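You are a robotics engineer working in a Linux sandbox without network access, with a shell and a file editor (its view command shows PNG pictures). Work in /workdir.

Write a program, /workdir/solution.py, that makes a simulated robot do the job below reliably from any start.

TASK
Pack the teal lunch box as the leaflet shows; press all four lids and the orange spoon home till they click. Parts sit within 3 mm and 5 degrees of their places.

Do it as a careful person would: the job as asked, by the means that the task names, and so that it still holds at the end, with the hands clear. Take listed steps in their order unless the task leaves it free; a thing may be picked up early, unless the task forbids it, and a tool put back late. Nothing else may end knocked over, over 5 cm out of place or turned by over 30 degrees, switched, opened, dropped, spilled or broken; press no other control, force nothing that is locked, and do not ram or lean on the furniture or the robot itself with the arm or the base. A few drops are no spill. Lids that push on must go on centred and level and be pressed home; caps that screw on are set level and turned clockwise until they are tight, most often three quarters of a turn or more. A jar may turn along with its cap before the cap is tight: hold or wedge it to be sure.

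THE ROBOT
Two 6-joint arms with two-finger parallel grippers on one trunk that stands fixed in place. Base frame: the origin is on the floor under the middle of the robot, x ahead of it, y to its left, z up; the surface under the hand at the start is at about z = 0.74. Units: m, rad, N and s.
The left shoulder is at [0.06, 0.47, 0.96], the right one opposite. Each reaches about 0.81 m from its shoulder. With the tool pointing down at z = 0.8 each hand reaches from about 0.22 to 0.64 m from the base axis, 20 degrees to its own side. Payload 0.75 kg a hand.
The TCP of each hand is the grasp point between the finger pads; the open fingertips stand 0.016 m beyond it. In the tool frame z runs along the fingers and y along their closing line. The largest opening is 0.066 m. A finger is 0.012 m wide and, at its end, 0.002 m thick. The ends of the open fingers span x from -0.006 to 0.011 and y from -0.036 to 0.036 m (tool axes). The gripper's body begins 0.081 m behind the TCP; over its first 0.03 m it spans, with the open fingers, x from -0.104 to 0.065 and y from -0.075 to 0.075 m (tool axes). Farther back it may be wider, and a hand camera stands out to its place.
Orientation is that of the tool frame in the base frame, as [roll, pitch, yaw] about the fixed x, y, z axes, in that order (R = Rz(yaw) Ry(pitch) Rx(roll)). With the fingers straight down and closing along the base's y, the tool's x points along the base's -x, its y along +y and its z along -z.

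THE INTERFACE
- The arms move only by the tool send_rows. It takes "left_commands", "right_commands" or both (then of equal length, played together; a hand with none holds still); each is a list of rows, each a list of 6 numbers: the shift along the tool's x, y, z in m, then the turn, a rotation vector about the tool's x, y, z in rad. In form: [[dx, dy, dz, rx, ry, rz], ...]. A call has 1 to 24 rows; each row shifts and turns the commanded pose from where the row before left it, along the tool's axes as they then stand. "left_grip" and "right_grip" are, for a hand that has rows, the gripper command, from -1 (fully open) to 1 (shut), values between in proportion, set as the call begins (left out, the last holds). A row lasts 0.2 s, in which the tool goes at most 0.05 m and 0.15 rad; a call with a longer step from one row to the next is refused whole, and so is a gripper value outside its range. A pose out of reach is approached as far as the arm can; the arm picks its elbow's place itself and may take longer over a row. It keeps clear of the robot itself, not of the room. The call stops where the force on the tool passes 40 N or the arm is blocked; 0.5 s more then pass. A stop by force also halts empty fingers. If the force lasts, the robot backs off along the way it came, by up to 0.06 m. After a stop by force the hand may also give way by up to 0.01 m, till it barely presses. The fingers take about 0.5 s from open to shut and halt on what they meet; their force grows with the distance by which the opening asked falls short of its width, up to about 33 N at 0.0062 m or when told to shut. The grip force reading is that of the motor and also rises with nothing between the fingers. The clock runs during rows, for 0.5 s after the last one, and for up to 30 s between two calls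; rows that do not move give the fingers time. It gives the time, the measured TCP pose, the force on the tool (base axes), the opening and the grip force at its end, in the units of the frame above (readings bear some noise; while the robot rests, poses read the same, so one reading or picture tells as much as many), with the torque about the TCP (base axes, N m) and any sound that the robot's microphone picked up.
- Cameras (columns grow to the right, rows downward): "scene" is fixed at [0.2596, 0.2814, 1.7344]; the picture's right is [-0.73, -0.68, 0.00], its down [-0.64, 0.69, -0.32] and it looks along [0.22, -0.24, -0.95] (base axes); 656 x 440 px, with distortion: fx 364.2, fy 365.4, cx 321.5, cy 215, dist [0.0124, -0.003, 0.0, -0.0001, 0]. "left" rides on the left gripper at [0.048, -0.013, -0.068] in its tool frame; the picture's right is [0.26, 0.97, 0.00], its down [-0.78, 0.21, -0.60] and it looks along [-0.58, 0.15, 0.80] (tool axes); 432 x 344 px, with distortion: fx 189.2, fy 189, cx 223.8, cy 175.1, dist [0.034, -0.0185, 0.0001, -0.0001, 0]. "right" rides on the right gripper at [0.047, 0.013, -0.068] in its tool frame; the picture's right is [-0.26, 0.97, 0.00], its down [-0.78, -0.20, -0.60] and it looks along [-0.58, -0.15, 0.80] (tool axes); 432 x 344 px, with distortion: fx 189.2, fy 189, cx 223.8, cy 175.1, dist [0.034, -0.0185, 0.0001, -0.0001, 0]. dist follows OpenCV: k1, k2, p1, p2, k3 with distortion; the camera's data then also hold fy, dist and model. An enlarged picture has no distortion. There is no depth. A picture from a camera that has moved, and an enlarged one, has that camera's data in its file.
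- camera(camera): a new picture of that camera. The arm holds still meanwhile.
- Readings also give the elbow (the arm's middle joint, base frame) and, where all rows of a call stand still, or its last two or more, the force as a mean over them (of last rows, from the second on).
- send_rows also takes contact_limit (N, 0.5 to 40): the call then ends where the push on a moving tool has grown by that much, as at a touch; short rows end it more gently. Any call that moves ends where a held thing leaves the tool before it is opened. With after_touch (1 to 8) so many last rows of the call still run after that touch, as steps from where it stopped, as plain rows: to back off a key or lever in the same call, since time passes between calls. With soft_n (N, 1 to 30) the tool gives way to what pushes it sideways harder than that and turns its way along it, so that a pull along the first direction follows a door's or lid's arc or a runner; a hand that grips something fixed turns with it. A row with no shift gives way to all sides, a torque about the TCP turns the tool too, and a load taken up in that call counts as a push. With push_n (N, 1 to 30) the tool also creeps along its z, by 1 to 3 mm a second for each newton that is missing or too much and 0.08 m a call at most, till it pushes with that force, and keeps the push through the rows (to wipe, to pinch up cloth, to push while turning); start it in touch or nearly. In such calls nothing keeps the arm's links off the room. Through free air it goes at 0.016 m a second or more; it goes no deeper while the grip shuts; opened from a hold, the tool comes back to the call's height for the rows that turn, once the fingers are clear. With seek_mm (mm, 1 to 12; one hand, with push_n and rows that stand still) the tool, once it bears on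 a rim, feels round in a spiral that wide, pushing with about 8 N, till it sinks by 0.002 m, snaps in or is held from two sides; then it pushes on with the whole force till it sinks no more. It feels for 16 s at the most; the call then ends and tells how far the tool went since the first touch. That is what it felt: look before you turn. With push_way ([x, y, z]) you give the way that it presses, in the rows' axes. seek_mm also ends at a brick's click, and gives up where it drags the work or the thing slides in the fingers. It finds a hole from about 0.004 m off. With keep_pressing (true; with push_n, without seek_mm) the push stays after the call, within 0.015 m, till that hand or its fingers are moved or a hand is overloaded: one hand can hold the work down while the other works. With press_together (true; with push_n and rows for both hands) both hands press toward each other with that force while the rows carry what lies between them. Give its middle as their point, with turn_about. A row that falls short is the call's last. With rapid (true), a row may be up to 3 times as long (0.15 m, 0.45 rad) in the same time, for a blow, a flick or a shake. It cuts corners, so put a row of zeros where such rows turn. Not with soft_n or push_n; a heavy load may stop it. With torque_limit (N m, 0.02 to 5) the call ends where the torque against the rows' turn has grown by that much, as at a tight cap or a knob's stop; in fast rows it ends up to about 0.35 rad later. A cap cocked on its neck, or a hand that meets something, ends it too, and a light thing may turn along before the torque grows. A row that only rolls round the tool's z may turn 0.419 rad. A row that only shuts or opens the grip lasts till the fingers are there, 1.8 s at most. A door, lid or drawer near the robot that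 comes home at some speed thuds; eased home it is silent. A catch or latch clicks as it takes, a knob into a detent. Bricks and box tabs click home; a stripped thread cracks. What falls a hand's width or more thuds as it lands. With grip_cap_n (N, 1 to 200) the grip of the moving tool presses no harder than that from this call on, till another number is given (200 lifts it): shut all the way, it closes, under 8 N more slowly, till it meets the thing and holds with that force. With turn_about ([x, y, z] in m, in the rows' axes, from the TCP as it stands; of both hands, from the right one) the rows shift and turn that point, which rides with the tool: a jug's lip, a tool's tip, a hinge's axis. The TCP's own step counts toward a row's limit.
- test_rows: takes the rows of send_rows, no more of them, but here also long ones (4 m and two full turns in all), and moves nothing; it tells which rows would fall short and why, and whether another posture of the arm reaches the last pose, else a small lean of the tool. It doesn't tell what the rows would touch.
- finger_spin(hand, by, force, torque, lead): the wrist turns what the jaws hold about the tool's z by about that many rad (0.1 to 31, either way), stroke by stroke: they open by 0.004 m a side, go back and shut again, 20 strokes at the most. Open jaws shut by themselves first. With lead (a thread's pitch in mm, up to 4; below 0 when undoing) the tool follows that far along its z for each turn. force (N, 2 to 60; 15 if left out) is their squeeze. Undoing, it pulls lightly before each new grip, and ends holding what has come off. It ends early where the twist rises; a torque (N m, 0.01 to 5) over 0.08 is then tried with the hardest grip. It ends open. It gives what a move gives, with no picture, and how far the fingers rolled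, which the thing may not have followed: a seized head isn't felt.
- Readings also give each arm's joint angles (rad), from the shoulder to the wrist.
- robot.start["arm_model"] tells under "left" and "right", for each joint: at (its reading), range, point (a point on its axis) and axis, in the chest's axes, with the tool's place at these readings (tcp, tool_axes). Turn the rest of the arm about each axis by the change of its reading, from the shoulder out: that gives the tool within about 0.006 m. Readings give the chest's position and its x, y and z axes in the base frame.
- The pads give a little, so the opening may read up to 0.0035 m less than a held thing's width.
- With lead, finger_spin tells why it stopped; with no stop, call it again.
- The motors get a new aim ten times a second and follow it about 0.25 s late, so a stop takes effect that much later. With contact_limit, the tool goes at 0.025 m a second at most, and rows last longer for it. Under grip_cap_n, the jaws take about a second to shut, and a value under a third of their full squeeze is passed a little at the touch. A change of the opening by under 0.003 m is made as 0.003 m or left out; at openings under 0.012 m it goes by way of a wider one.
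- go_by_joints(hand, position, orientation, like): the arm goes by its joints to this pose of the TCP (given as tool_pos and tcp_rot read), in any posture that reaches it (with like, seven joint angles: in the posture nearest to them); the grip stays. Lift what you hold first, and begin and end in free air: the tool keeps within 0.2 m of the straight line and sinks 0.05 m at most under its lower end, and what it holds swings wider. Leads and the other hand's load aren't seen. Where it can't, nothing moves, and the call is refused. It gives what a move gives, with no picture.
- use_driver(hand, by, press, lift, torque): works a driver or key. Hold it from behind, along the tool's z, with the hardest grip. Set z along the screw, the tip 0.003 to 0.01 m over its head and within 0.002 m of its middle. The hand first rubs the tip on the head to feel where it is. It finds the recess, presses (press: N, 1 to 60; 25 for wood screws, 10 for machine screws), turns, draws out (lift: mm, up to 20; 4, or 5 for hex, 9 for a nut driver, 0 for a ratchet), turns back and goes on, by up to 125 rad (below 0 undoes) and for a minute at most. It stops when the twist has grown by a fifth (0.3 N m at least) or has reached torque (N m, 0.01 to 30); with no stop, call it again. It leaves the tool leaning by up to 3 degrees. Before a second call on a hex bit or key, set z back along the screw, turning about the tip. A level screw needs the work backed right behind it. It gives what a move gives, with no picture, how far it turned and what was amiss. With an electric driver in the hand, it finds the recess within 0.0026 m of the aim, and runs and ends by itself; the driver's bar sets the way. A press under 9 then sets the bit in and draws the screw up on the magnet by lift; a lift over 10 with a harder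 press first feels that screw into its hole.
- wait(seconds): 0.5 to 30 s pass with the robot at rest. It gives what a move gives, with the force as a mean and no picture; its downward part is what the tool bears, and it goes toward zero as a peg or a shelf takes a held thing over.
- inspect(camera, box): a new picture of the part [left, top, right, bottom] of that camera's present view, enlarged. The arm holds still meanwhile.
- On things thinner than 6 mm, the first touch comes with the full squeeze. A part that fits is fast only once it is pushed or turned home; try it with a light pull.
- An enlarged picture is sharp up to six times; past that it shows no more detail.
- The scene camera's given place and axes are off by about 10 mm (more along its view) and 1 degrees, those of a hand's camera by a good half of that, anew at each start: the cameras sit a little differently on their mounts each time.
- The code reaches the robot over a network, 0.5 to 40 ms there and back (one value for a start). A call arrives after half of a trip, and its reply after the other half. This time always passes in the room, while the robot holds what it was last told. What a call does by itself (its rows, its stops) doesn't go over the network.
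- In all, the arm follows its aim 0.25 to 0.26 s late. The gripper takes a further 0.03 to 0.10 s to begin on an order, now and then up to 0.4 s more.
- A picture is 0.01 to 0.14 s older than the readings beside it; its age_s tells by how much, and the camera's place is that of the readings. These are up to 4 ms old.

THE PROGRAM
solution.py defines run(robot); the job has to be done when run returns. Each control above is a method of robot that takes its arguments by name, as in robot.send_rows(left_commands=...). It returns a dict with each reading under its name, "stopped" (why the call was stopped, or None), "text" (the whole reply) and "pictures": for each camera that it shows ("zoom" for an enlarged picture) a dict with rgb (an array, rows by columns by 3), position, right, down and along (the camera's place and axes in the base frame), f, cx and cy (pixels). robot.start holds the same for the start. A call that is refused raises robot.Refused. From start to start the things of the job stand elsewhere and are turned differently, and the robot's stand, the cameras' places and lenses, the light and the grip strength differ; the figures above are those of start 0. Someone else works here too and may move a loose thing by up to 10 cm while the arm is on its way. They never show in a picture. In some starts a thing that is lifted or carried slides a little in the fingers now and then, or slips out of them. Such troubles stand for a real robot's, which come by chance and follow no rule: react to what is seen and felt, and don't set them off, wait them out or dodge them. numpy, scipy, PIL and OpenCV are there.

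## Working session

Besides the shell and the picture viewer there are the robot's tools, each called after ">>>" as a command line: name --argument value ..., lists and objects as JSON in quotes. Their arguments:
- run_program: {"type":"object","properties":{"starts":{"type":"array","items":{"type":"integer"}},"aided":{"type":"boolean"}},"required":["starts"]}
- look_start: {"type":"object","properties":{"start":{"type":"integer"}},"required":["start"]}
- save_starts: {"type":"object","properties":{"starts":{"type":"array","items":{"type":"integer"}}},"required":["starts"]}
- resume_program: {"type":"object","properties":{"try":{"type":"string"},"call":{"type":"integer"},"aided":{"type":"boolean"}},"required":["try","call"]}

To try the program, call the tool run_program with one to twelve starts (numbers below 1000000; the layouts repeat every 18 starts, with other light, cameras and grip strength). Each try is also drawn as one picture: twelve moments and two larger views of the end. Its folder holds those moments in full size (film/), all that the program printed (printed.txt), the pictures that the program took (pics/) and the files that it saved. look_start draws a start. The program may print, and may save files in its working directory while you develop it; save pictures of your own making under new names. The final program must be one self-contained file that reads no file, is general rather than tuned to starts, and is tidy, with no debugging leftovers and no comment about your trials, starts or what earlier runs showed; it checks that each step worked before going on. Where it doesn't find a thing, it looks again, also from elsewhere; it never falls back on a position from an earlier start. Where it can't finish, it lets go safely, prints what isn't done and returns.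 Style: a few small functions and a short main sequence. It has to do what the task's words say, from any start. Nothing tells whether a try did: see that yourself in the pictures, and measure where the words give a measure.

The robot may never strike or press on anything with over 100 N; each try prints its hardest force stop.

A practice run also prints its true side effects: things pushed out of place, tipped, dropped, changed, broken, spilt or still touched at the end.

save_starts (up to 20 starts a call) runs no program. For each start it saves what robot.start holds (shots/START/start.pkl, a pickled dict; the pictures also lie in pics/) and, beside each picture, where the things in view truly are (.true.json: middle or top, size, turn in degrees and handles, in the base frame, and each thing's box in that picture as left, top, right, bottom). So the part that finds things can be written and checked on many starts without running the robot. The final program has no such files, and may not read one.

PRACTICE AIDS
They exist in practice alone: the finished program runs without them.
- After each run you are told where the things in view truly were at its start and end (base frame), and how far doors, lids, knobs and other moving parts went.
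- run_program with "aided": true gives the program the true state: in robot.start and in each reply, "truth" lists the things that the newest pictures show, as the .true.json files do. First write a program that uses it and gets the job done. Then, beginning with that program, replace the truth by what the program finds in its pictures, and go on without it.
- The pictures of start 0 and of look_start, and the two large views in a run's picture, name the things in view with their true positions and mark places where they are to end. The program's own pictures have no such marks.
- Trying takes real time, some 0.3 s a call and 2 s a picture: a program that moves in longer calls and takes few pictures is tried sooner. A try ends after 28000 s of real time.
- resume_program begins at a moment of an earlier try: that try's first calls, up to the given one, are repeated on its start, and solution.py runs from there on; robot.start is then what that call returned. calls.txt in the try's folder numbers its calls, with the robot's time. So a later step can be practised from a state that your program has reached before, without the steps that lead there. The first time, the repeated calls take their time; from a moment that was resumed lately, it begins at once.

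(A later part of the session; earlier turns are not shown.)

```bash
cd /workdir && wc -l src/*.py && ls && ls runs | tail -15 && cat mk && cat tr && cat judge
```

```text
  124 src/10_basics.py
  204 src/20_shapes.py
  286 src/30_vision.py
  393 src/40_arm.py
  197 src/50_bench.py
  178 src/60_plan.py
  399 src/70_work.py
   66 src/80_jobs.py
   36 src/90_main.py
 1883 total
__pycache__
dev
judge
lg
mk
p
pics
runs
shots
show
solution.py
src
src_019
src_021
src_024
src_025
src_026
src_028
src_033
start0
tr
033_start39
033_start40
033_start52
034_start54
034_start55
034_start56
034_start57
034_start58
034_start59
034_start61
034_start62
034_start64
034_start67
034_start70
034_start71
#!/bin/bash
# mk dev/x.py : solution.py = sources + recorder + experiment
cd /workdir; cat src/*.py dev/rec.py "$@" > solution.py; python3 -m py_compile solution.py
#!/bin/bash
# tr RUN : troubles of each start
cd /workdir; for d in runs/$1_start*; do echo "== $(basename $d) $(tail -1 $d/log.txt | cut -d']' -f1)] $(grep -E "TROUBLE|Traceback" $d/log.txt | sed -E 's/^\[([0-9]+) [0-9]+ [0-9]+\] TROUBLE/\1/; s/the (left|right) arm was stopped: stopped in row [0-9]+ \((left|right) hand\)://; s/; the commanded.*//' | cut -c1-100 | awk -F': ' '{printf "%s|%s; ", $1, (NF>1?$NF:"")}' | sed -E 's/the (foil burrito|short divider|long divider|lunch box lid|blue ice pack|mandarin|orange spoon|[a-z]+ pot lid|[a-z]+ [a-z]+ pot) //g' | cut -c1-${2:-900})"; done
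#!/usr/bin/env python3
# judge RUN...: end errors from the truth in aided logs;  judge - : from pasted "truly, at the end" lines
import sys, re, glob, pickle, numpy as np
P = {'long divider': [(0, 10.5)], 'short divider': [(6, -32.5), (38, -32.5)], 'green guacamole pot': [(-70, 45)], 'red salsa pot': [(0, 45)], 'yellow queso pot': [(70, 45)], 'green pot lid': [(-70, 45)], 'red pot lid': [(0, 45)], 'yellow pot lid': [(70, 45)],
     'foil burrito': [(-53.2, -54.3), (-53.2, -10.8)], 'blue ice pack': [(22, -32.5)], 'mandarin': [(75.2, -32.5)], 'lunch box lid': [(0, 0)], 'orange spoon': [(20.5, -50)]}
Z = {'long divider': 767, 'short divider': 767, 'green guacamole pot': 764, 'red salsa pot': 764, 'yellow queso pot': 764, 'green pot lid': 782.3, 'red pot lid': 782.3, 'yellow pot lid': 782.3, 'foil burrito': 762, 'blue ice pack': 766, 'mandarin': 762, 'lunch box lid': 806, 'orange spoon': 807}
YAW = {'long divider': 0, 'short divider': 90, 'foil burrito': 0, 'blue ice pack': 90, 'lunch box lid': 0, 'orange spoon': 0}
def one(T, out):
    box = next((x for x in T if x['name'] == 'teal lunch box'), None)
    if not box: return
    a = np.radians(box['yaw']); R = np.array([[np.cos(a), np.sin(a)], [-np.sin(a), np.cos(a)]])
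    for x in T:
        if x['name'] in P:
            p = R @ (np.array(x['centre'][:2]) - box['centre'][:2]) * 1000; k = int(np.argmin([np.hypot(*(p - q)) for q in P[x['name']]])); e = p - P[x['name']][k]
            per = 360 if x['name'] in ('orange spoon', 'long divider', 'lunch box lid') else 180
            yaw = (x['yaw'] - box['yaw'] - YAW[x['name']] + per / 2) % per - per / 2 if x['name'] in YAW else 0
            if np.hypot(*e) < 40 or (x['name'], k) not in out: out[x['name'], k] = (e, x['centre'][2] * 1000 - Z[x['name']], yaw, x.get('tilt') or 0)
def show(tag, out):
    s = ''; bad = []
    for n in P:
        for k in range(len(P[n])):
            if (n, k) not in out: s += f' [{n}: unseen]'; continue
            e, z, yaw, t = out[n, k]; r = np.hypot(*e)
            if r > 3 or abs(z) > 1.1 or abs(yaw) > 5 or 5 < t < 175: bad.append(f'{n}{k} {e.round(1)} z{z:.0f} yaw{yaw:.0f} t{t}')
            if n in ('foil burrito', 'blue ice pack', 'mandarin') or r > 2: s += f' {n.split()[-1][:4]}({e[0]:.1f},{e[1]:.1f})={r:.1f}'
    print(tag, 'BAD ' + '; '.join(bad) if bad else 'ok', s)
if sys.argv[1] == '-':
    for i, l in enumerate(l for l in sys.stdin if 'middle' in l):
        T = [dict(name=m[0].split(': ')[-1].strip(), centre=[float(v) for v in m[1].split(',')], yaw=float(m[2])) for m in re.findall(r'([^;]*?) (?:middle )?\[([^\]]*)\], turned (\S+)', l)]; out = {}; one(T, out); show(i, out)
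else:
    for run in sys.argv[1:]:
        for d in sorted(glob.glob(f'/workdir/runs/{run}*/log.pkl')):
            out = {}
            for e in pickle.load(open(d, 'rb')): one(e[2].get('truth') or [], out)
            show(d.split('/')[-2], out)
```

```bash
cd /workdir && cat src/10_basics.py src/20_shapes.py
```

```text
"""Packs the teal lunch box as its leaflet shows.

The hand cameras fit the outlines of known shapes to their pictures. This keeps one map of all things and tells where
each hand truly is in it. One hand fetches a part and puts it in while the other one watches.
"""
from collections import namedtuple
from contextlib import suppress
from dataclasses import astuple, dataclass, replace
from itertools import combinations, product, takewhile

import cv2
import numpy as np
from scipy.spatial import ConvexHull
from scipy.spatial.transform import Rotation

MM = 0.001
DEG = np.pi / 180
TABLE = 0.74
inv = np.linalg.inv
norm = np.linalg.norm


class Trouble(Exception):
    """A step did not work."""


class BadHold(Trouble):
    """A thing has to be set down and taken anew."""


# ---------------------------------------------------------------- poses

def turn(vector):
    return cv2.Rodrigues(np.array(vector, float))[0]


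def about_x(angle):
    return turn((angle, 0, 0))


def about_y(angle):
    return turn((0, angle, 0))


def about_z(angle):
    return turn((0, 0, angle))


def pose(position=(0, 0, 0), rotation=np.eye(3)):
    matrix = np.eye(4)
    matrix[:3, :3], matrix[:3, 3] = rotation, position
    return matrix


def flat(x, y, z, yaw=0.0):
    return pose((x, y, z), about_z(yaw))


def raised(matrix, height):
    return pose((0, 0, height)) @ matrix


def at(x=0, y=0, z=0, yaw=0, tilt=0):
    """A pose given in mm and degrees."""
    return pose(np.array([x, y, z]) * MM, about_z(yaw * DEG) @ about_y(tilt * DEG))


def about(point, rotation):
    return pose(point - rotation @ point, rotation)


def yaw_of(matrix):
    return np.arctan2(matrix[1, 0] - matrix[0, 1], matrix[0, 0] + matrix[1, 1])


def wrap(angle, period=2 * np.pi):
    return (angle + period / 2) % period - period / 2


def apply(matrix, points):
    return np.asarray(points) @ matrix[:3, :3].T + matrix[:3, 3]


def apply_each(matrices, points):
    return points @ matrices[..., :3, :3].swapaxes(-1, -2) + matrices[..., None, :3, 3]


def offset(a, b):
    """Shift and turn, in the outer axes, that lead from pose a to pose b."""
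    return np.concatenate([b[:3, 3] - a[:3, 3], Rotation.from_matrix(b[:3, :3] @ a[:3, :3].T).as_rotvec()])


def moved(a, step):
    return pose(a[:3, 3] + step[:3], turn(step[3:]) @ a[:3, :3])


def spread(*values):
    """Three lengths in mm and three angles in degrees, in m and rad."""
    return np.array(values, float) * np.repeat([MM, DEG], 3)


def grid(reaches, steps):
    """Points about the origin, so far along each axis and so far apart."""
    axes = [np.arange(-(reach // step), reach // step + 1) * step for reach, step in np.broadcast(reaches, steps)]
    return np.stack(np.meshgrid(*axes), -1).reshape(-1, len(axes))


class Frame:
    """A pose, in the room or in a parent frame."""

    found = True

    def __init__(self, local, parent=None):
        self.local, self.parent = local, parent

    @property
    def pose(self):
        return self.local if self.parent is None else self.parent.pose @ self.local

    def chain(self):
        return [self] + (self.parent.chain() if self.parent else [])

    def attach(self, parent):
        self.local, self.parent = (inv(parent.pose) @ self.pose if parent else self.pose), parent


# ---------------------------------------------------------------- shapes, in mm from the middle of a thing's foot

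class Piece:
    """A convex solid. If it has a colour, its outline is looked for, from the height floor up.

    Within its halo, the edges of other things can't be told from its own.
    """

    def __init__(self, points, colour=None, solid=True, floor=-np.inf, halo=0):
        self.points, self.colour, self.floor, self.halo = np.vstack(points) * MM, colour, floor * MM, halo * MM
        self.middle = (self.points.min(0) + self.points.max(0)) / 2
        self.radius = norm(self.points - self.middle, axis=1).max()
        self.planes = np.unique(ConvexHull(self.points).equations.round(7), axis=0) if solid else None

    def edges(self, spacing):
        """Points along the solid's edges, and across its faces."""
        pairs = {tuple(sorted(pair)) for face in ConvexHull(self.points).simplices for pair in combinations(face, 2)}
        return np.vstack([np.linspace(a, b, int(norm(b - a) / spacing) + 2) for a, b in self.points[list(pairs)]])

    def cut(self, depths):
        """Its part in front of a plane, given how far its points lie before that."""
        front, back = depths > 0, depths <= 0
        share = (depths[front, None] / (depths[front, None] - depths[back]))[..., None]
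        crossings = self.points[front, None] * (1 - share) + self.points[back] * share
        return np.vstack([self.points[front], crossings.reshape(-1, 3)])

    def corners(self, pixels):
        return cv2.convexHull(pixels.astype(np.float32), returnPoints=False)[:, 0]

    def hides(self, eye, points, foreign):
        rays = points - eye
        hidden = norm(np.cross(rays, self.middle - eye), axis=1) < (self.radius + self.halo) * norm(rays, axis=1)
        normals = self.planes[:, :3]
        slope = rays[hidden] @ normals.T + 1e-12
        crossing = -(normals @ eye + self.planes[:, 3] + 0.3 * MM - self.halo * foreign[hidden, None]) / slope
        hidden[hidden] = np.where(slope < 0, crossing, 0).max(1) < np.where(slope > 0, crossing, 1).min(1).clip(max=1)
        return hidden


class Line(Piece):
    """A closed edge, with its colour on the left as seen from above."""

    def __init__(self, points, colour):
        super().__init__(points, colour, solid=False)

    def cut(self, depths):
        ahead, deeper = np.roll(self.points, -1, 0), np.roll(depths, -1)
        crossings = self.points + (ahead - self.points) * (depths / (depths - deeper + 1e-12))[:, None]
        return np.stack([self.points, crossings], 1)[np.c_[depths > 0, depths * deeper < 0]]

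    def corners(self, pixels):
        return np.arange(len(pixels))[::-1]


class Face(Line):
    """The rim of a face, which shows only from the front."""

    def corners(self, pixels):
        return super().corners(pixels)[:None if cv2.contourArea(pixels.astype(np.float32), oriented=True) < 0 else 1]


class Space(Piece):
    """Room to be kept out of, which hides nothing."""

    def hides(self, eye, points, foreign):
        return np.zeros(len(points), bool)


class Body(Frame):
    """A thing. It looks the same after a turn by period degrees; if ends is 2, only details tell one end from the other.

    A thin one may lean, or hang high, in what holds it.
    """

    def __init__(self, name, pieces, period=360, ends=1, thin=False):
        super().__init__(np.eye(4))
        self.askew = spread(0, 0, 1.5, 2.5, 2.5, 0) * thin
        self.clarity = 0  # how well it showed when it was last looked for
        self.name, self.pieces, self.period, self.ends, self.found = name, pieces, period * DEG, ends, False
        self.symmetries = np.array([at(yaw=yaw) for yaw in range(0, 360, period)])
        self.points = np.vstack([piece.points for piece in pieces])
        self.radius = norm(self.points[:, :2], axis=1).max()
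        self.middle = np.array([0, 0, self.points[:, 2].max() / 2])

    def resembles(self, other):
        """Whether both are round and of one colour."""
        return max(self.period, other.period) < 90 * DEG and self.pieces[0].colour == other.pieces[0].colour


def circle(radius, z, x=0, y=0):
    angles = np.arange(48) * np.pi / 24
    return np.c_[x + radius * np.cos(angles), y + radius * np.sin(angles), np.full(48, z)]


def rounded(length, width, radius, z):
    angles = (np.arange(4)[:, None] + np.linspace(0, 1, 4)).ravel() * np.pi / 2
    centres = np.repeat([(1, 1), (-1, 1), (-1, -1), (1, -1)], 4, axis=0) * (length / 2 - radius, width / 2 - radius)
    return np.c_[centres + radius * np.c_[np.cos(angles), np.sin(angles)], np.full(16, z)]


def slab(length, width, radius, *levels):
    """A rounded block; each level is a height and how far the sides stand in there."""
    return [rounded(length - 2 * inset, width - 2 * inset, max(radius - inset, 0.1), z) for z, inset in levels]


def lathe(*levels):
    return [circle(radius, z) for z, radius in levels]


def block(xs, ys, zs):
    return list(product(xs, ys, zs))


def box_shape():
    pieces = [Piece(slab(228, 158, 5.6, (1, 0), (57.8, 0.2)), "teal", solid=False, floor=15),
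              Line(rounded(227.6, 157.6, 5.4, 57.8), "bright"), Line(rounded(222.4, 152.4, 2.8, 57.8)[::-1], "bright"),
              Line(rounded(222.4, 152.4, 2.8, 57.8)[::-1], "lit"), Line(rounded(227.6, 157.6, 5.4, 0.5), "any"), Piece(block((-111, 111), (-76, 76), (0, 4)))]
    for side in (1, -1):
        pieces += [Piece(block([111 * side], (-77, 77), (0, 57.8)) + block([113.8 * side], (-74, 74), (0, 57.8))),
                   Piece(block((-112, 112), [76 * side], (0, 57.8)) + block((-109, 109), [78.8 * side], (0, 57.8))),
                   Piece(block((107 * side, 111 * side), (8, 17), (4, 50))),
                   Piece(block((17.5 + 16 * side, 26.5 + 16 * side), (-76, -72), (4, 50)))]
    return pieces + [Line(circle(r, z, x, 45), "any") for x in (-70, 0, 70) for r, z in ((23.25, 4.3), (25.06, 8.1))]


def divider_shape(length, ribs=()):
    half = length / 2
    top = [(-half, -1.5, 46), (half, -1.5, 46), (half, 1.5, 46), (-half, 1.5, 46)]
    return ([Piece(block((-half, half), (-1.5, 1.5), (0, 46)), "cream"), Line(top, "bright")]
            + [Piece(block((x - 1, x + 1), (-5.5, -1), (0, 39)), "any") for x in ribs])


def box_lid_shape():
    clips = [block((30 * end, 38 * end), (-50 + 6.3 * side, -50 + 9.3 * side), (9, 17.6)) for end in (1, -1) for side in (1, -1)]
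    return [Piece(slab(232, 162, 7.7, (6, 0.5), (6.5, 0), (8.5, 0), (9, 0.5)), "teal", halo=2.5),
            Line(rounded(231.4, 161.4, 7.4, 8.7), "bright"), Line(rounded(231.6, 161.6, 7.5, 6.2), "bright"),
            Piece(slab(222, 152, 4, (0, 2), (2, 0), (6, 0))), Line(rounded(220, 150, 4, 1), "any"),
            Piece(slab(89.7, 16.1, 2.5, (9, 0), (25, 0), (26.4, 0.6), (27, 2)), "cream"),
            Piece(block((-50.4, -47), (-59, -41), (9, 16.3)), "cream")] + [Piece(clip, "cream") for clip in clips]


def spoon_shape():
    bowl = np.vstack(lathe((0, 4), (1.5, 8.2), (4, 11.7), (7.5, 14.9), (9.3, 16))) * (1.36, 1, 1) + (45.3, 0, 0)
    return [Piece(block((-66.6, 25), (-5.9, 5.9), (0.2, 9.8)), "orange"), Piece(bowl, "orange")]


def pot_shape(colour):
    return [Piece(lathe((0, 21.2), (1.2, 22.4), (39.3, 25), (40, 24.4)), colour)]


def pot_lid_shape(colour):
    return [Piece(lathe((0, 28.5), (10, 28.5), (11, 27.5)), colour)]


def burrito_shape():
    """A roll of rounded square section with flat ends. Only its upper part looks silver; the rest mirrors what is around it."""
    unit, turned = circle(1, 0)[:, [2, 0, 1]], (-1, -1, 1)
    square = np.sign(unit) * np.abs(unit) ** 0.72 * (0, 17.7, 18.2)
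    rim = 0.83 * square + (49.7, 0, 18)
    half = np.vstack([square + (39.5, 0, 18), rim, (52.9, 0, 18)])
    silver = np.vstack([radius * unit + (x, 0, 21) for x, radius in ((43, 15), (48, 13), (50, 9))])
    return [Space([half, half * turned], "any"), Face([rim], "any"), Face([rim * turned], "any"), Piece([silver, silver * turned], "foil")]


def ice_shape():
    return [Piece(slab(72, 20, 3, (0, 3), (0.9, 0.9), (3, 0), (42, 0), (44.1, 0.9), (45, 3)), "blue")]


def mandarin_shape():
    return [Piece(lathe(*zip((0, 2, 6, 12, 18, 25, 31, 35, 37), (12, 18, 22.6, 24.85, 25, 24.2, 21.5, 16, 10))), "orange")]


def tray_shape(width, colour):
    rims = [block((side * width / 2, side * (width / 2 - 6)), (-168, 168), (0, 11)) for side in (1, -1)]
    rims += [block((4 - width / 2, width / 2 - 4), (side * 172, side * 166), (0, 11)) for side in (1, -1)]
    return [Piece(slab(width, 344, 14, (1, 0), (9, 0)), colour, solid=False), Piece(slab(width, 344, 14, (0, 0), (4, 0))), *map(Space, rims)]


def surroundings_shape(width, inward):
    """Around a tray whose y leads away from the robot: the table's edge, the leaflet behind it, and others' things beside it."""
    along = (-inward * (width / 2 + 200), inward * (width / 2 + 300))
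    blocks = [block(along, (-400, -205), (0, 3)), block((along[0], -inward * (width / 2 + 40)), (-172, 210), (0, 60))]
    return [Space(corners) for corners in blocks + [block(along, (207 + 20 * k, 400), (0, 60 + 60 * k)) for k in range(4)]]


def finger_section(side, behind):
    """The corners of a finger so far behind its tip, in the tool's axes and with the fingers shut."""
    return block((-1.04 - 0.34 * behind, 8.6 + 0.206 * behind),
                 (side * (0.1 + 0.088 * behind), side * (1.6 + 0.43 * behind)), [16 - behind])


def finger_shape(side):
    return [Piece(finger_section(side, 0) + finger_section(side, 34), "dark"),
            Piece(block((-15, 18), (side * 1, side * 19), [-16]) + block((-33, 30), (side * 2, side * 28), (-34, -66)))]


def forearm_shape():
    return [Piece(block((-45, 45), (-45, 45), (-40, 340)))]


def palm_shape():
    return [Piece(block((-104, 65), (-75, 75), (-130, -81))), Piece(block((-45, 45), (-45, 45), (-260, -130)))]
```

```bash
cd /workdir && cat src/30_vision.py
```

```text
# ---------------------------------------------------------------- fitting shapes to pictures

HUES = {  # each colour's range, as a stretch in the plane of warmth and greenness
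    "green": (0.2 + 0.55j, 0.95 + 0.68j), "red": (0.85 - 0.28j, 2.1 - 0.4j), "yellow": (1.35 + 0.45j, 2.6 + 0.95j),
    "orange": (1.35 + 0.14j, 2.6 + 0.3j), "wood": (0.6 + 0.08j, 1.1 + 0.15j), "foil": (0.02j, 0.3 + 0.05j),
}
FOIL_GRAIN = 2 * MM  # how ragged the edge of crumpled foil looks
DETAILS = "any", "lit"  # the colours of faint edges, which are looked for only once the rest fits
CHANCE = np.random.default_rng(0)

Outline = namedtuple("Outline", "body piece points normals grain")


def likeness(rgb, colour):
    """A measure that is higher by one or more on a thing of this colour than beside it."""
    red, green, blue = np.moveaxis(np.log(rgb + 8), -1, 0)
    if colour in ("bright", "lit"):
        return 8 * green
    if colour == "dark":
        return -3 * np.maximum(red, np.maximum(green, blue))
    if colour == "teal":
        return 4.5 * np.minimum(green - red, 0.6)
    if colour == "blue":
        return 5 * np.minimum(blue - green, 0.4)
    if colour == "cream":
        return 2.5 * red + 5 * np.minimum(red - blue, 0.45)
    start, end = HUES[colour]
    hue = red - blue + 1j * (green - (red + blue) / 2) - start
    return -2 * np.log(np.abs(hue - (hue / (end - start)).real.clip(0, 1) * (end - start)) + 0.15)


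class Picture:
    """An undistorted picture and the frame of the camera that took it."""

    def __init__(self, data, camera):
        self.rgb = cv2.GaussianBlur(data["rgb"].astype(np.float32), (0, 0), 0.7)
        self.f, self.centre, self.camera = data["f"], np.array([data["cx"], data["cy"]]), camera
        self.size = np.array(self.rgb.shape[1::-1])
        self.maps = {}

    def project(self, points):
        local = apply(inv(self.camera.pose), points)
        depth = np.maximum(local[..., 2], 5 * MM)
        return local[..., :2] / depth[..., None] * self.f + self.centre, depth

    def contains(self, pixels):
        return ((pixels > 3) & (pixels < self.size - 4)).all(-1)

    def likeness(self, colour, x, y):
        if colour not in self.maps:
            self.maps[colour] = likeness(self.rgb, colour).astype(np.float32).ravel()
        column, row = (np.clip(value + 0.5, 0, size - 1).astype(np.int32) for value, size in zip((x, y), self.size))
        return self.maps[colour].take(row * self.size[0] + column)


def outline(picture, body, piece, spacing):
    """Points along a piece's outline, in the body's frame, with their outward normals in the picture."""
    place = body.pose
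    points = piece.cut(apply(inv(picture.camera.pose) @ place, piece.points)[:, 2] - 25 * MM)
    if len(points) < 3:
        return Outline(body, piece, points[:0], points[:0, :2], 1)
    pixels, depth = picture.project(apply(place, points))
    first = piece.corners(pixels)
    second = np.roll(first, -1)
    steps = pixels[second] - pixels[first]
    lengths = norm(steps, axis=1).clip(1e-9, 3000)
    lengths *= np.sqrt(50 / lengths).clip(0.5, 1)  # a long edge tells little more than a short one
    ends = np.cumsum(lengths)
    along = np.arange(spacing / 2, ends[-1], spacing)
    side = np.searchsorted(ends, along)
    a, b, share = first[side], second[side], 1 - (ends[side] - along) / lengths[side]
    share = (share * depth[a] / (share * depth[a] + (1 - share) * depth[b]))[:, None]
    normals = steps[side][:, ::-1] * (1, -1) / norm(steps[side], axis=1)[:, None]
    grain = max(1, FOIL_GRAIN * picture.f / depth.mean()) if piece.colour == "foil" else 1
    samples = (1 - share) * points[a] + share * points[b]
    keep = samples[:, 2] > piece.floor
    if piece.colour in ("bright", "lit"):  # a top is brighter than its wall where that is in sight, and elsewhere may be lit
        rays, ways = samples - apply(inv(place), picture.camera.pose[:3, 3]), points[b] - points[a]
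        keep = (np.cross(ways, rays)[:, 2] < -0.1 * norm(ways, axis=1) * norm(rays, axis=1)) == (piece.colour == "bright")
    return Outline(body, piece, samples[keep], normals[keep], grain)


def trace(picture, bodies, scene, fine=False, spacing=5, crop=True):
    """The outlines of bodies, as far as the scene leaves them in sight."""
    lines = [outline(picture, body, piece, spacing) for body in bodies for piece in body.pieces
             if piece.colour and (fine or piece.colour not in DETAILS)]
    world = np.vstack([np.zeros((0, 3))] + [apply(line.body.pose, line.points) for line in lines])
    seen = picture.contains(picture.project(world)[0]) | (not crop)
    owners = np.array([id(line.body) for line in lines for _ in line.points])
    for body in scene:
        back = inv(body.pose)
        eye, local = apply(back, picture.camera.pose[:3, 3]), apply(back, world)
        for piece in body.pieces:
            if piece.planes is not None:
                seen[seen] = ~piece.hides(eye, local[seen], owners[seen] != id(body))
    keeps = np.split(seen, np.cumsum([len(line.points) for line in lines]))
    return [line._replace(points=line.points[keep], normals=line.normals[keep]) for line, keep in zip(lines, keeps) if keep.any()]


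def tint(picture, body):
    """How much the inside of a body's outline speaks for or against it by its colour, from about -1 to 1."""
    piece = body.pieces[-1]
    x, y = picture.project(apply(body.pose, 0.7 * piece.points + 0.3 * piece.middle))[0].T
    return picture.likeness(piece.colour, x, y).mean() - 2.5 if piece.colour in HUES else 0


def contrast(picture, lines, shifts, margin, count):
    """For each shift of the lines, the share of about count of their points that lie within margin of a fitting edge."""
    back = inv(picture.camera.pose)
    every = max(1, sum(len(line.points) for line in lines) // count)
    total, used, first = np.zeros(len(shifts)), 0, 0
    for line in lines:
        points, normals = line.points[first::every], line.normals[first::every].astype(np.float32)
        first = (first - len(line.points)) % every
        local = apply(back @ line.body.pose, points).astype(np.float32)
        x, y, z = (a[:, None] + b for a, b in zip((shifts @ back[:3, :3].T).astype(np.float32).T, local.T))
        scale = np.float32(picture.f) / np.maximum(z, 0.02)
        x, y = x * scale + np.float32(picture.centre[0]), y * scale + np.float32(picture.centre[1])
        dx, dy = normals.T * np.float32(margin * line.grain)
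        inside, outside = (picture.likeness(line.piece.colour, x + k * dx, y + k * dy) for k in (-1, 1))
        total, used = total + np.clip(inside - outside, -0.3, 1).sum(1), used + len(points)
    return total / max(used, 1)


def best_shifts(sights, shifts, margin, usual=np.inf):
    """The shifts that lay lines best on pictures, with their scores, best first. A sight is a picture, lines and a sign."""
    def score(width, count):
        sizes = [np.sqrt(sum(len(line.points) for line in lines)) for _, lines, _ in sights]
        return sum(size * contrast(picture, lines, sign * shifts, width, count + 2 * len(lines))
                   for size, (picture, lines, sign) in zip(sizes, sights)) / max(sum(sizes), 1) - 0.03 * (norm(shifts, axis=1) / usual) ** 2
    shifts = shifts[np.argsort(-score(margin, 12))[:60 + len(shifts) // 30]]
    scores = (score(margin, 130) + 0.3 * score(margin / 2, 130)) / 1.3
    order = np.argsort(-scores)
    return shifts[order], scores[order]


def find_edges(picture, line, reach):
    """For each point of a line, how many pixels outside it the three likeliest edges lie, and how clear they are (0 to 1)."""
    pixels, normals = picture.project(apply(line.body.pose, line.points))[0], line.normals * line.grain
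    steps = np.arange(-reach - 3.5, reach + 3.6, 0.5)
    ray = pixels[:, None] + steps[:, None] * normals[:, None]
    profile = sum(cv2.remap(picture.rgb, (ray + aside * normals[:, None, ::-1] * (1, -1)).astype(np.float32), None,
                            cv2.INTER_LINEAR, borderMode=cv2.BORDER_REPLICATE) for aside in (-1.5, 0, 1.5)) / 3
    slope = norm(profile[:, 8:-4] - profile[:, 4:-8], axis=2) / (profile[:, 6:-6].max(2) + 40)
    fall = np.ones_like(slope)
    if line.piece.colour != "any":
        like = likeness(profile, line.piece.colour)
        fall = np.clip(like[:, 2:-10] - like[:, 10:-2], 0, 1)
        if line.piece.colour == "foil":
            slope = np.maximum(like[:, 4:-8] - like[:, 8:-4], 0) / 6
    low, top, high, fall = slope[:, :-2], slope[:, 1:-1], slope[:, 2:], fall[:, 1:-1]
    clarity = np.minimum(top / 0.1, 1) * np.clip(2 * fall - 0.3, 0, 1)
    clarity *= (top >= low) & (top > high) & (clarity > 0.3)
    shifts = steps[7:-7] + 0.25 * np.clip((high - low) / np.maximum(2 * top - low - high, 1e-6), -1, 1)
    best = np.argsort(-clarity * np.sqrt(top) * np.exp(-0.5 * (steps[7:-7] / reach) ** 2))[:, :3]
    return np.take_along_axis(shifts, best, 1), np.take_along_axis(clarity, best, 1)


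def sensitivity(picture, line):
    """By how many pixels a line's points move outward as they shift and turn about the origin."""
    world, normals = apply(line.body.pose, line.points), line.normals / line.grain
    pixels, depth = picture.project(world)
    slope = np.c_[normals * picture.f, -((pixels - picture.centre) * normals).sum(1)] / depth[:, None]
    slope = slope @ picture.camera.pose[:3, :3].T
    return np.c_[slope, np.cross(world, slope)]


def lever(frame):
    """The shift and turn about the origin that a small step of a frame amounts to."""
    axes = frame.parent.pose[:3, :3] if frame.parent else np.eye(3)
    return np.block([[axes, np.cross(frame.pose[:3, 3], axes, axis=0)], [np.zeros((3, 3)), axes]])


@dataclass
class Match:
    """How an outline agrees with pictures: the hits among the count of its main points, and the same with its details."""
    hits: int = 0
    count: int = 0
    all_hits: int = 0
    all_count: int = 0

    def __add__(self, other):
        return Match(*np.add(astuple(self), astuple(other)))

    @property
    def share(self):
        return max(self.hits / (self.count + 4), 0.9 * self.all_hits / (self.all_count + 4))

    @property
    def merit(self):
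        return 1.5 * self.all_hits - 0.5 * self.all_count


def total(matches, bodies):
    return sum((matches[body] for body in bodies if body in matches), Match())


class Guess:
    """Frames that may be moved, each with how far off its present pose may be. Steps count in these spreads."""

    def __init__(self, spreads):
        self.frames, self.spreads = list(spreads), np.array(list(spreads.values()))
        self.poses = self.present()

    def offsets(self):
        steps = [offset(first, frame.local) for first, frame in zip(self.poses, self.frames)]
        return (steps / np.maximum(self.spreads, 1e-9) * (self.spreads > 0)).ravel()

    def slopes(self, sights):
        """By how many pixels the points of lines in pictures move outward with each step."""
        levers = [lever(frame) * spreads for frame, spreads in zip(self.frames, self.spreads)]
        return np.vstack([sensitivity(picture, line) @ np.hstack([
            ((frame in line.body.chain()) - (frame in picture.camera.chain())) * matrix
            for frame, matrix in zip(self.frames, levers)]) for picture, line in sights])

    def move(self, steps):
        for frame, step in zip(self.frames, steps.reshape(-1, 6) * self.spreads):
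            frame.local = moved(frame.local, step)

    def present(self):
        return [frame.local for frame in self.frames]

    def restore(self, poses):
        for frame, local in zip(self.frames, poses):
            frame.local = local

    def undo(self):
        self.restore(self.poses)


def surprise(offsets):
    """How many points on edges it takes to make such offsets believable. Large ones do happen, as when a thing slips."""
    return 8 * np.log1p(offsets ** 2 / 4).sum(-1)


def settle(slopes, edges, clarity, offsets, trials, scales):
    """Draws each trial step toward the edges that are near it. Gives the best one, and its stiffness."""
    for scale in scales:
        misses = edges - (trials @ slopes.T)[..., None]
        weights = clarity / (1 + (misses / scale) ** 2) ** 2 / max(1, scale) ** 2
        weights *= weights == weights.max(-1, keepdims=True)
        springs = 1.5 / (1 + (offsets + trials) ** 2 / 4)
        stiffness = (slopes.T * weights.sum(-1)[:, None]) @ slopes + springs[:, None] * np.eye(len(offsets))
        pull = (weights * misses).sum(-1) @ slopes - springs * (offsets + trials)
        trials = trials + np.linalg.solve(stiffness, pull[..., None])[..., 0]
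    gains = (clarity / (1 + (edges - (trials @ slopes.T)[..., None]) ** 2)).max(-1).sum(-1)
    best = (gains - surprise(offsets + trials)).argmax()
    return trials[best], stiffness[best]


def search(slopes, edges, clarity, offsets, scales, leaps):
    """The step that lays most points on edges. In a leap, points that lie on none are tried on those around them."""
    step, stiffness = settle(slopes, edges, clarity, offsets, np.zeros((1, len(offsets))), scales)
    for _ in range(leaps):
        misses = edges - (slopes @ step)[:, None]
        ways = np.linalg.solve(stiffness, slopes.T).T
        play = (ways * slopes).sum(1, keepdims=True) + 0.001
        odds = np.cumsum(clarity * np.sqrt(play.clip(max=4)) * ((np.abs(misses) < 1.3) * clarity == 0).all(1, keepdims=True))
        rows, which = np.unravel_index(np.searchsorted(odds, odds[-1] * CHANCE.random(24)), edges.shape)
        ways = ways[rows] / play[rows] * misses[rows, which, None]
        step, stiffness = settle(slopes, edges, clarity, offsets, step + np.vstack([0 * step, ways]), (3, 2, 1.4, 1))
    return step


def fit(pictures, bodies, scene, guess, rounds=((6, 0), (4, 0), (2, 0), (2, 0))):
    """Moves the frames of a guess till the bodies fit the pictures, and tells how well each body then matches.

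    Each round has a reach in pixels and a number of leaps.
    """
    matches = {body: Match() for body in bodies}
    for reach, leaps in rounds:
        sights = [(picture, line) for picture in pictures for line in trace(picture, bodies, scene, fine=reach <= 10)]
        if not sights:
            return matches
        edges, clarity = map(np.vstack, zip(*(find_edges(*sight, reach) for sight in sights)))
        slopes, offsets = guess.slopes(sights), guess.offsets()
        step, used = -offsets, slopes.any(0)
        step[used] = search(slopes[:, used], edges, clarity, offsets[used], min(reach, 8) * np.array([0.6, 0.4, 0.3]), leaps)
        guess.move(step)
    hits = ((np.abs(edges - (slopes @ step)[:, None]) < 1.3) & (clarity > 0)).any(1)
    for (_, line), good in zip(sights, np.split(hits, np.cumsum([len(line.points) for _, line in sights]))):
        main = line.piece.colour not in DETAILS
        matches[line.body] += Match(main * good.sum(), main * len(good), good.sum(), len(good))
    return matches
```

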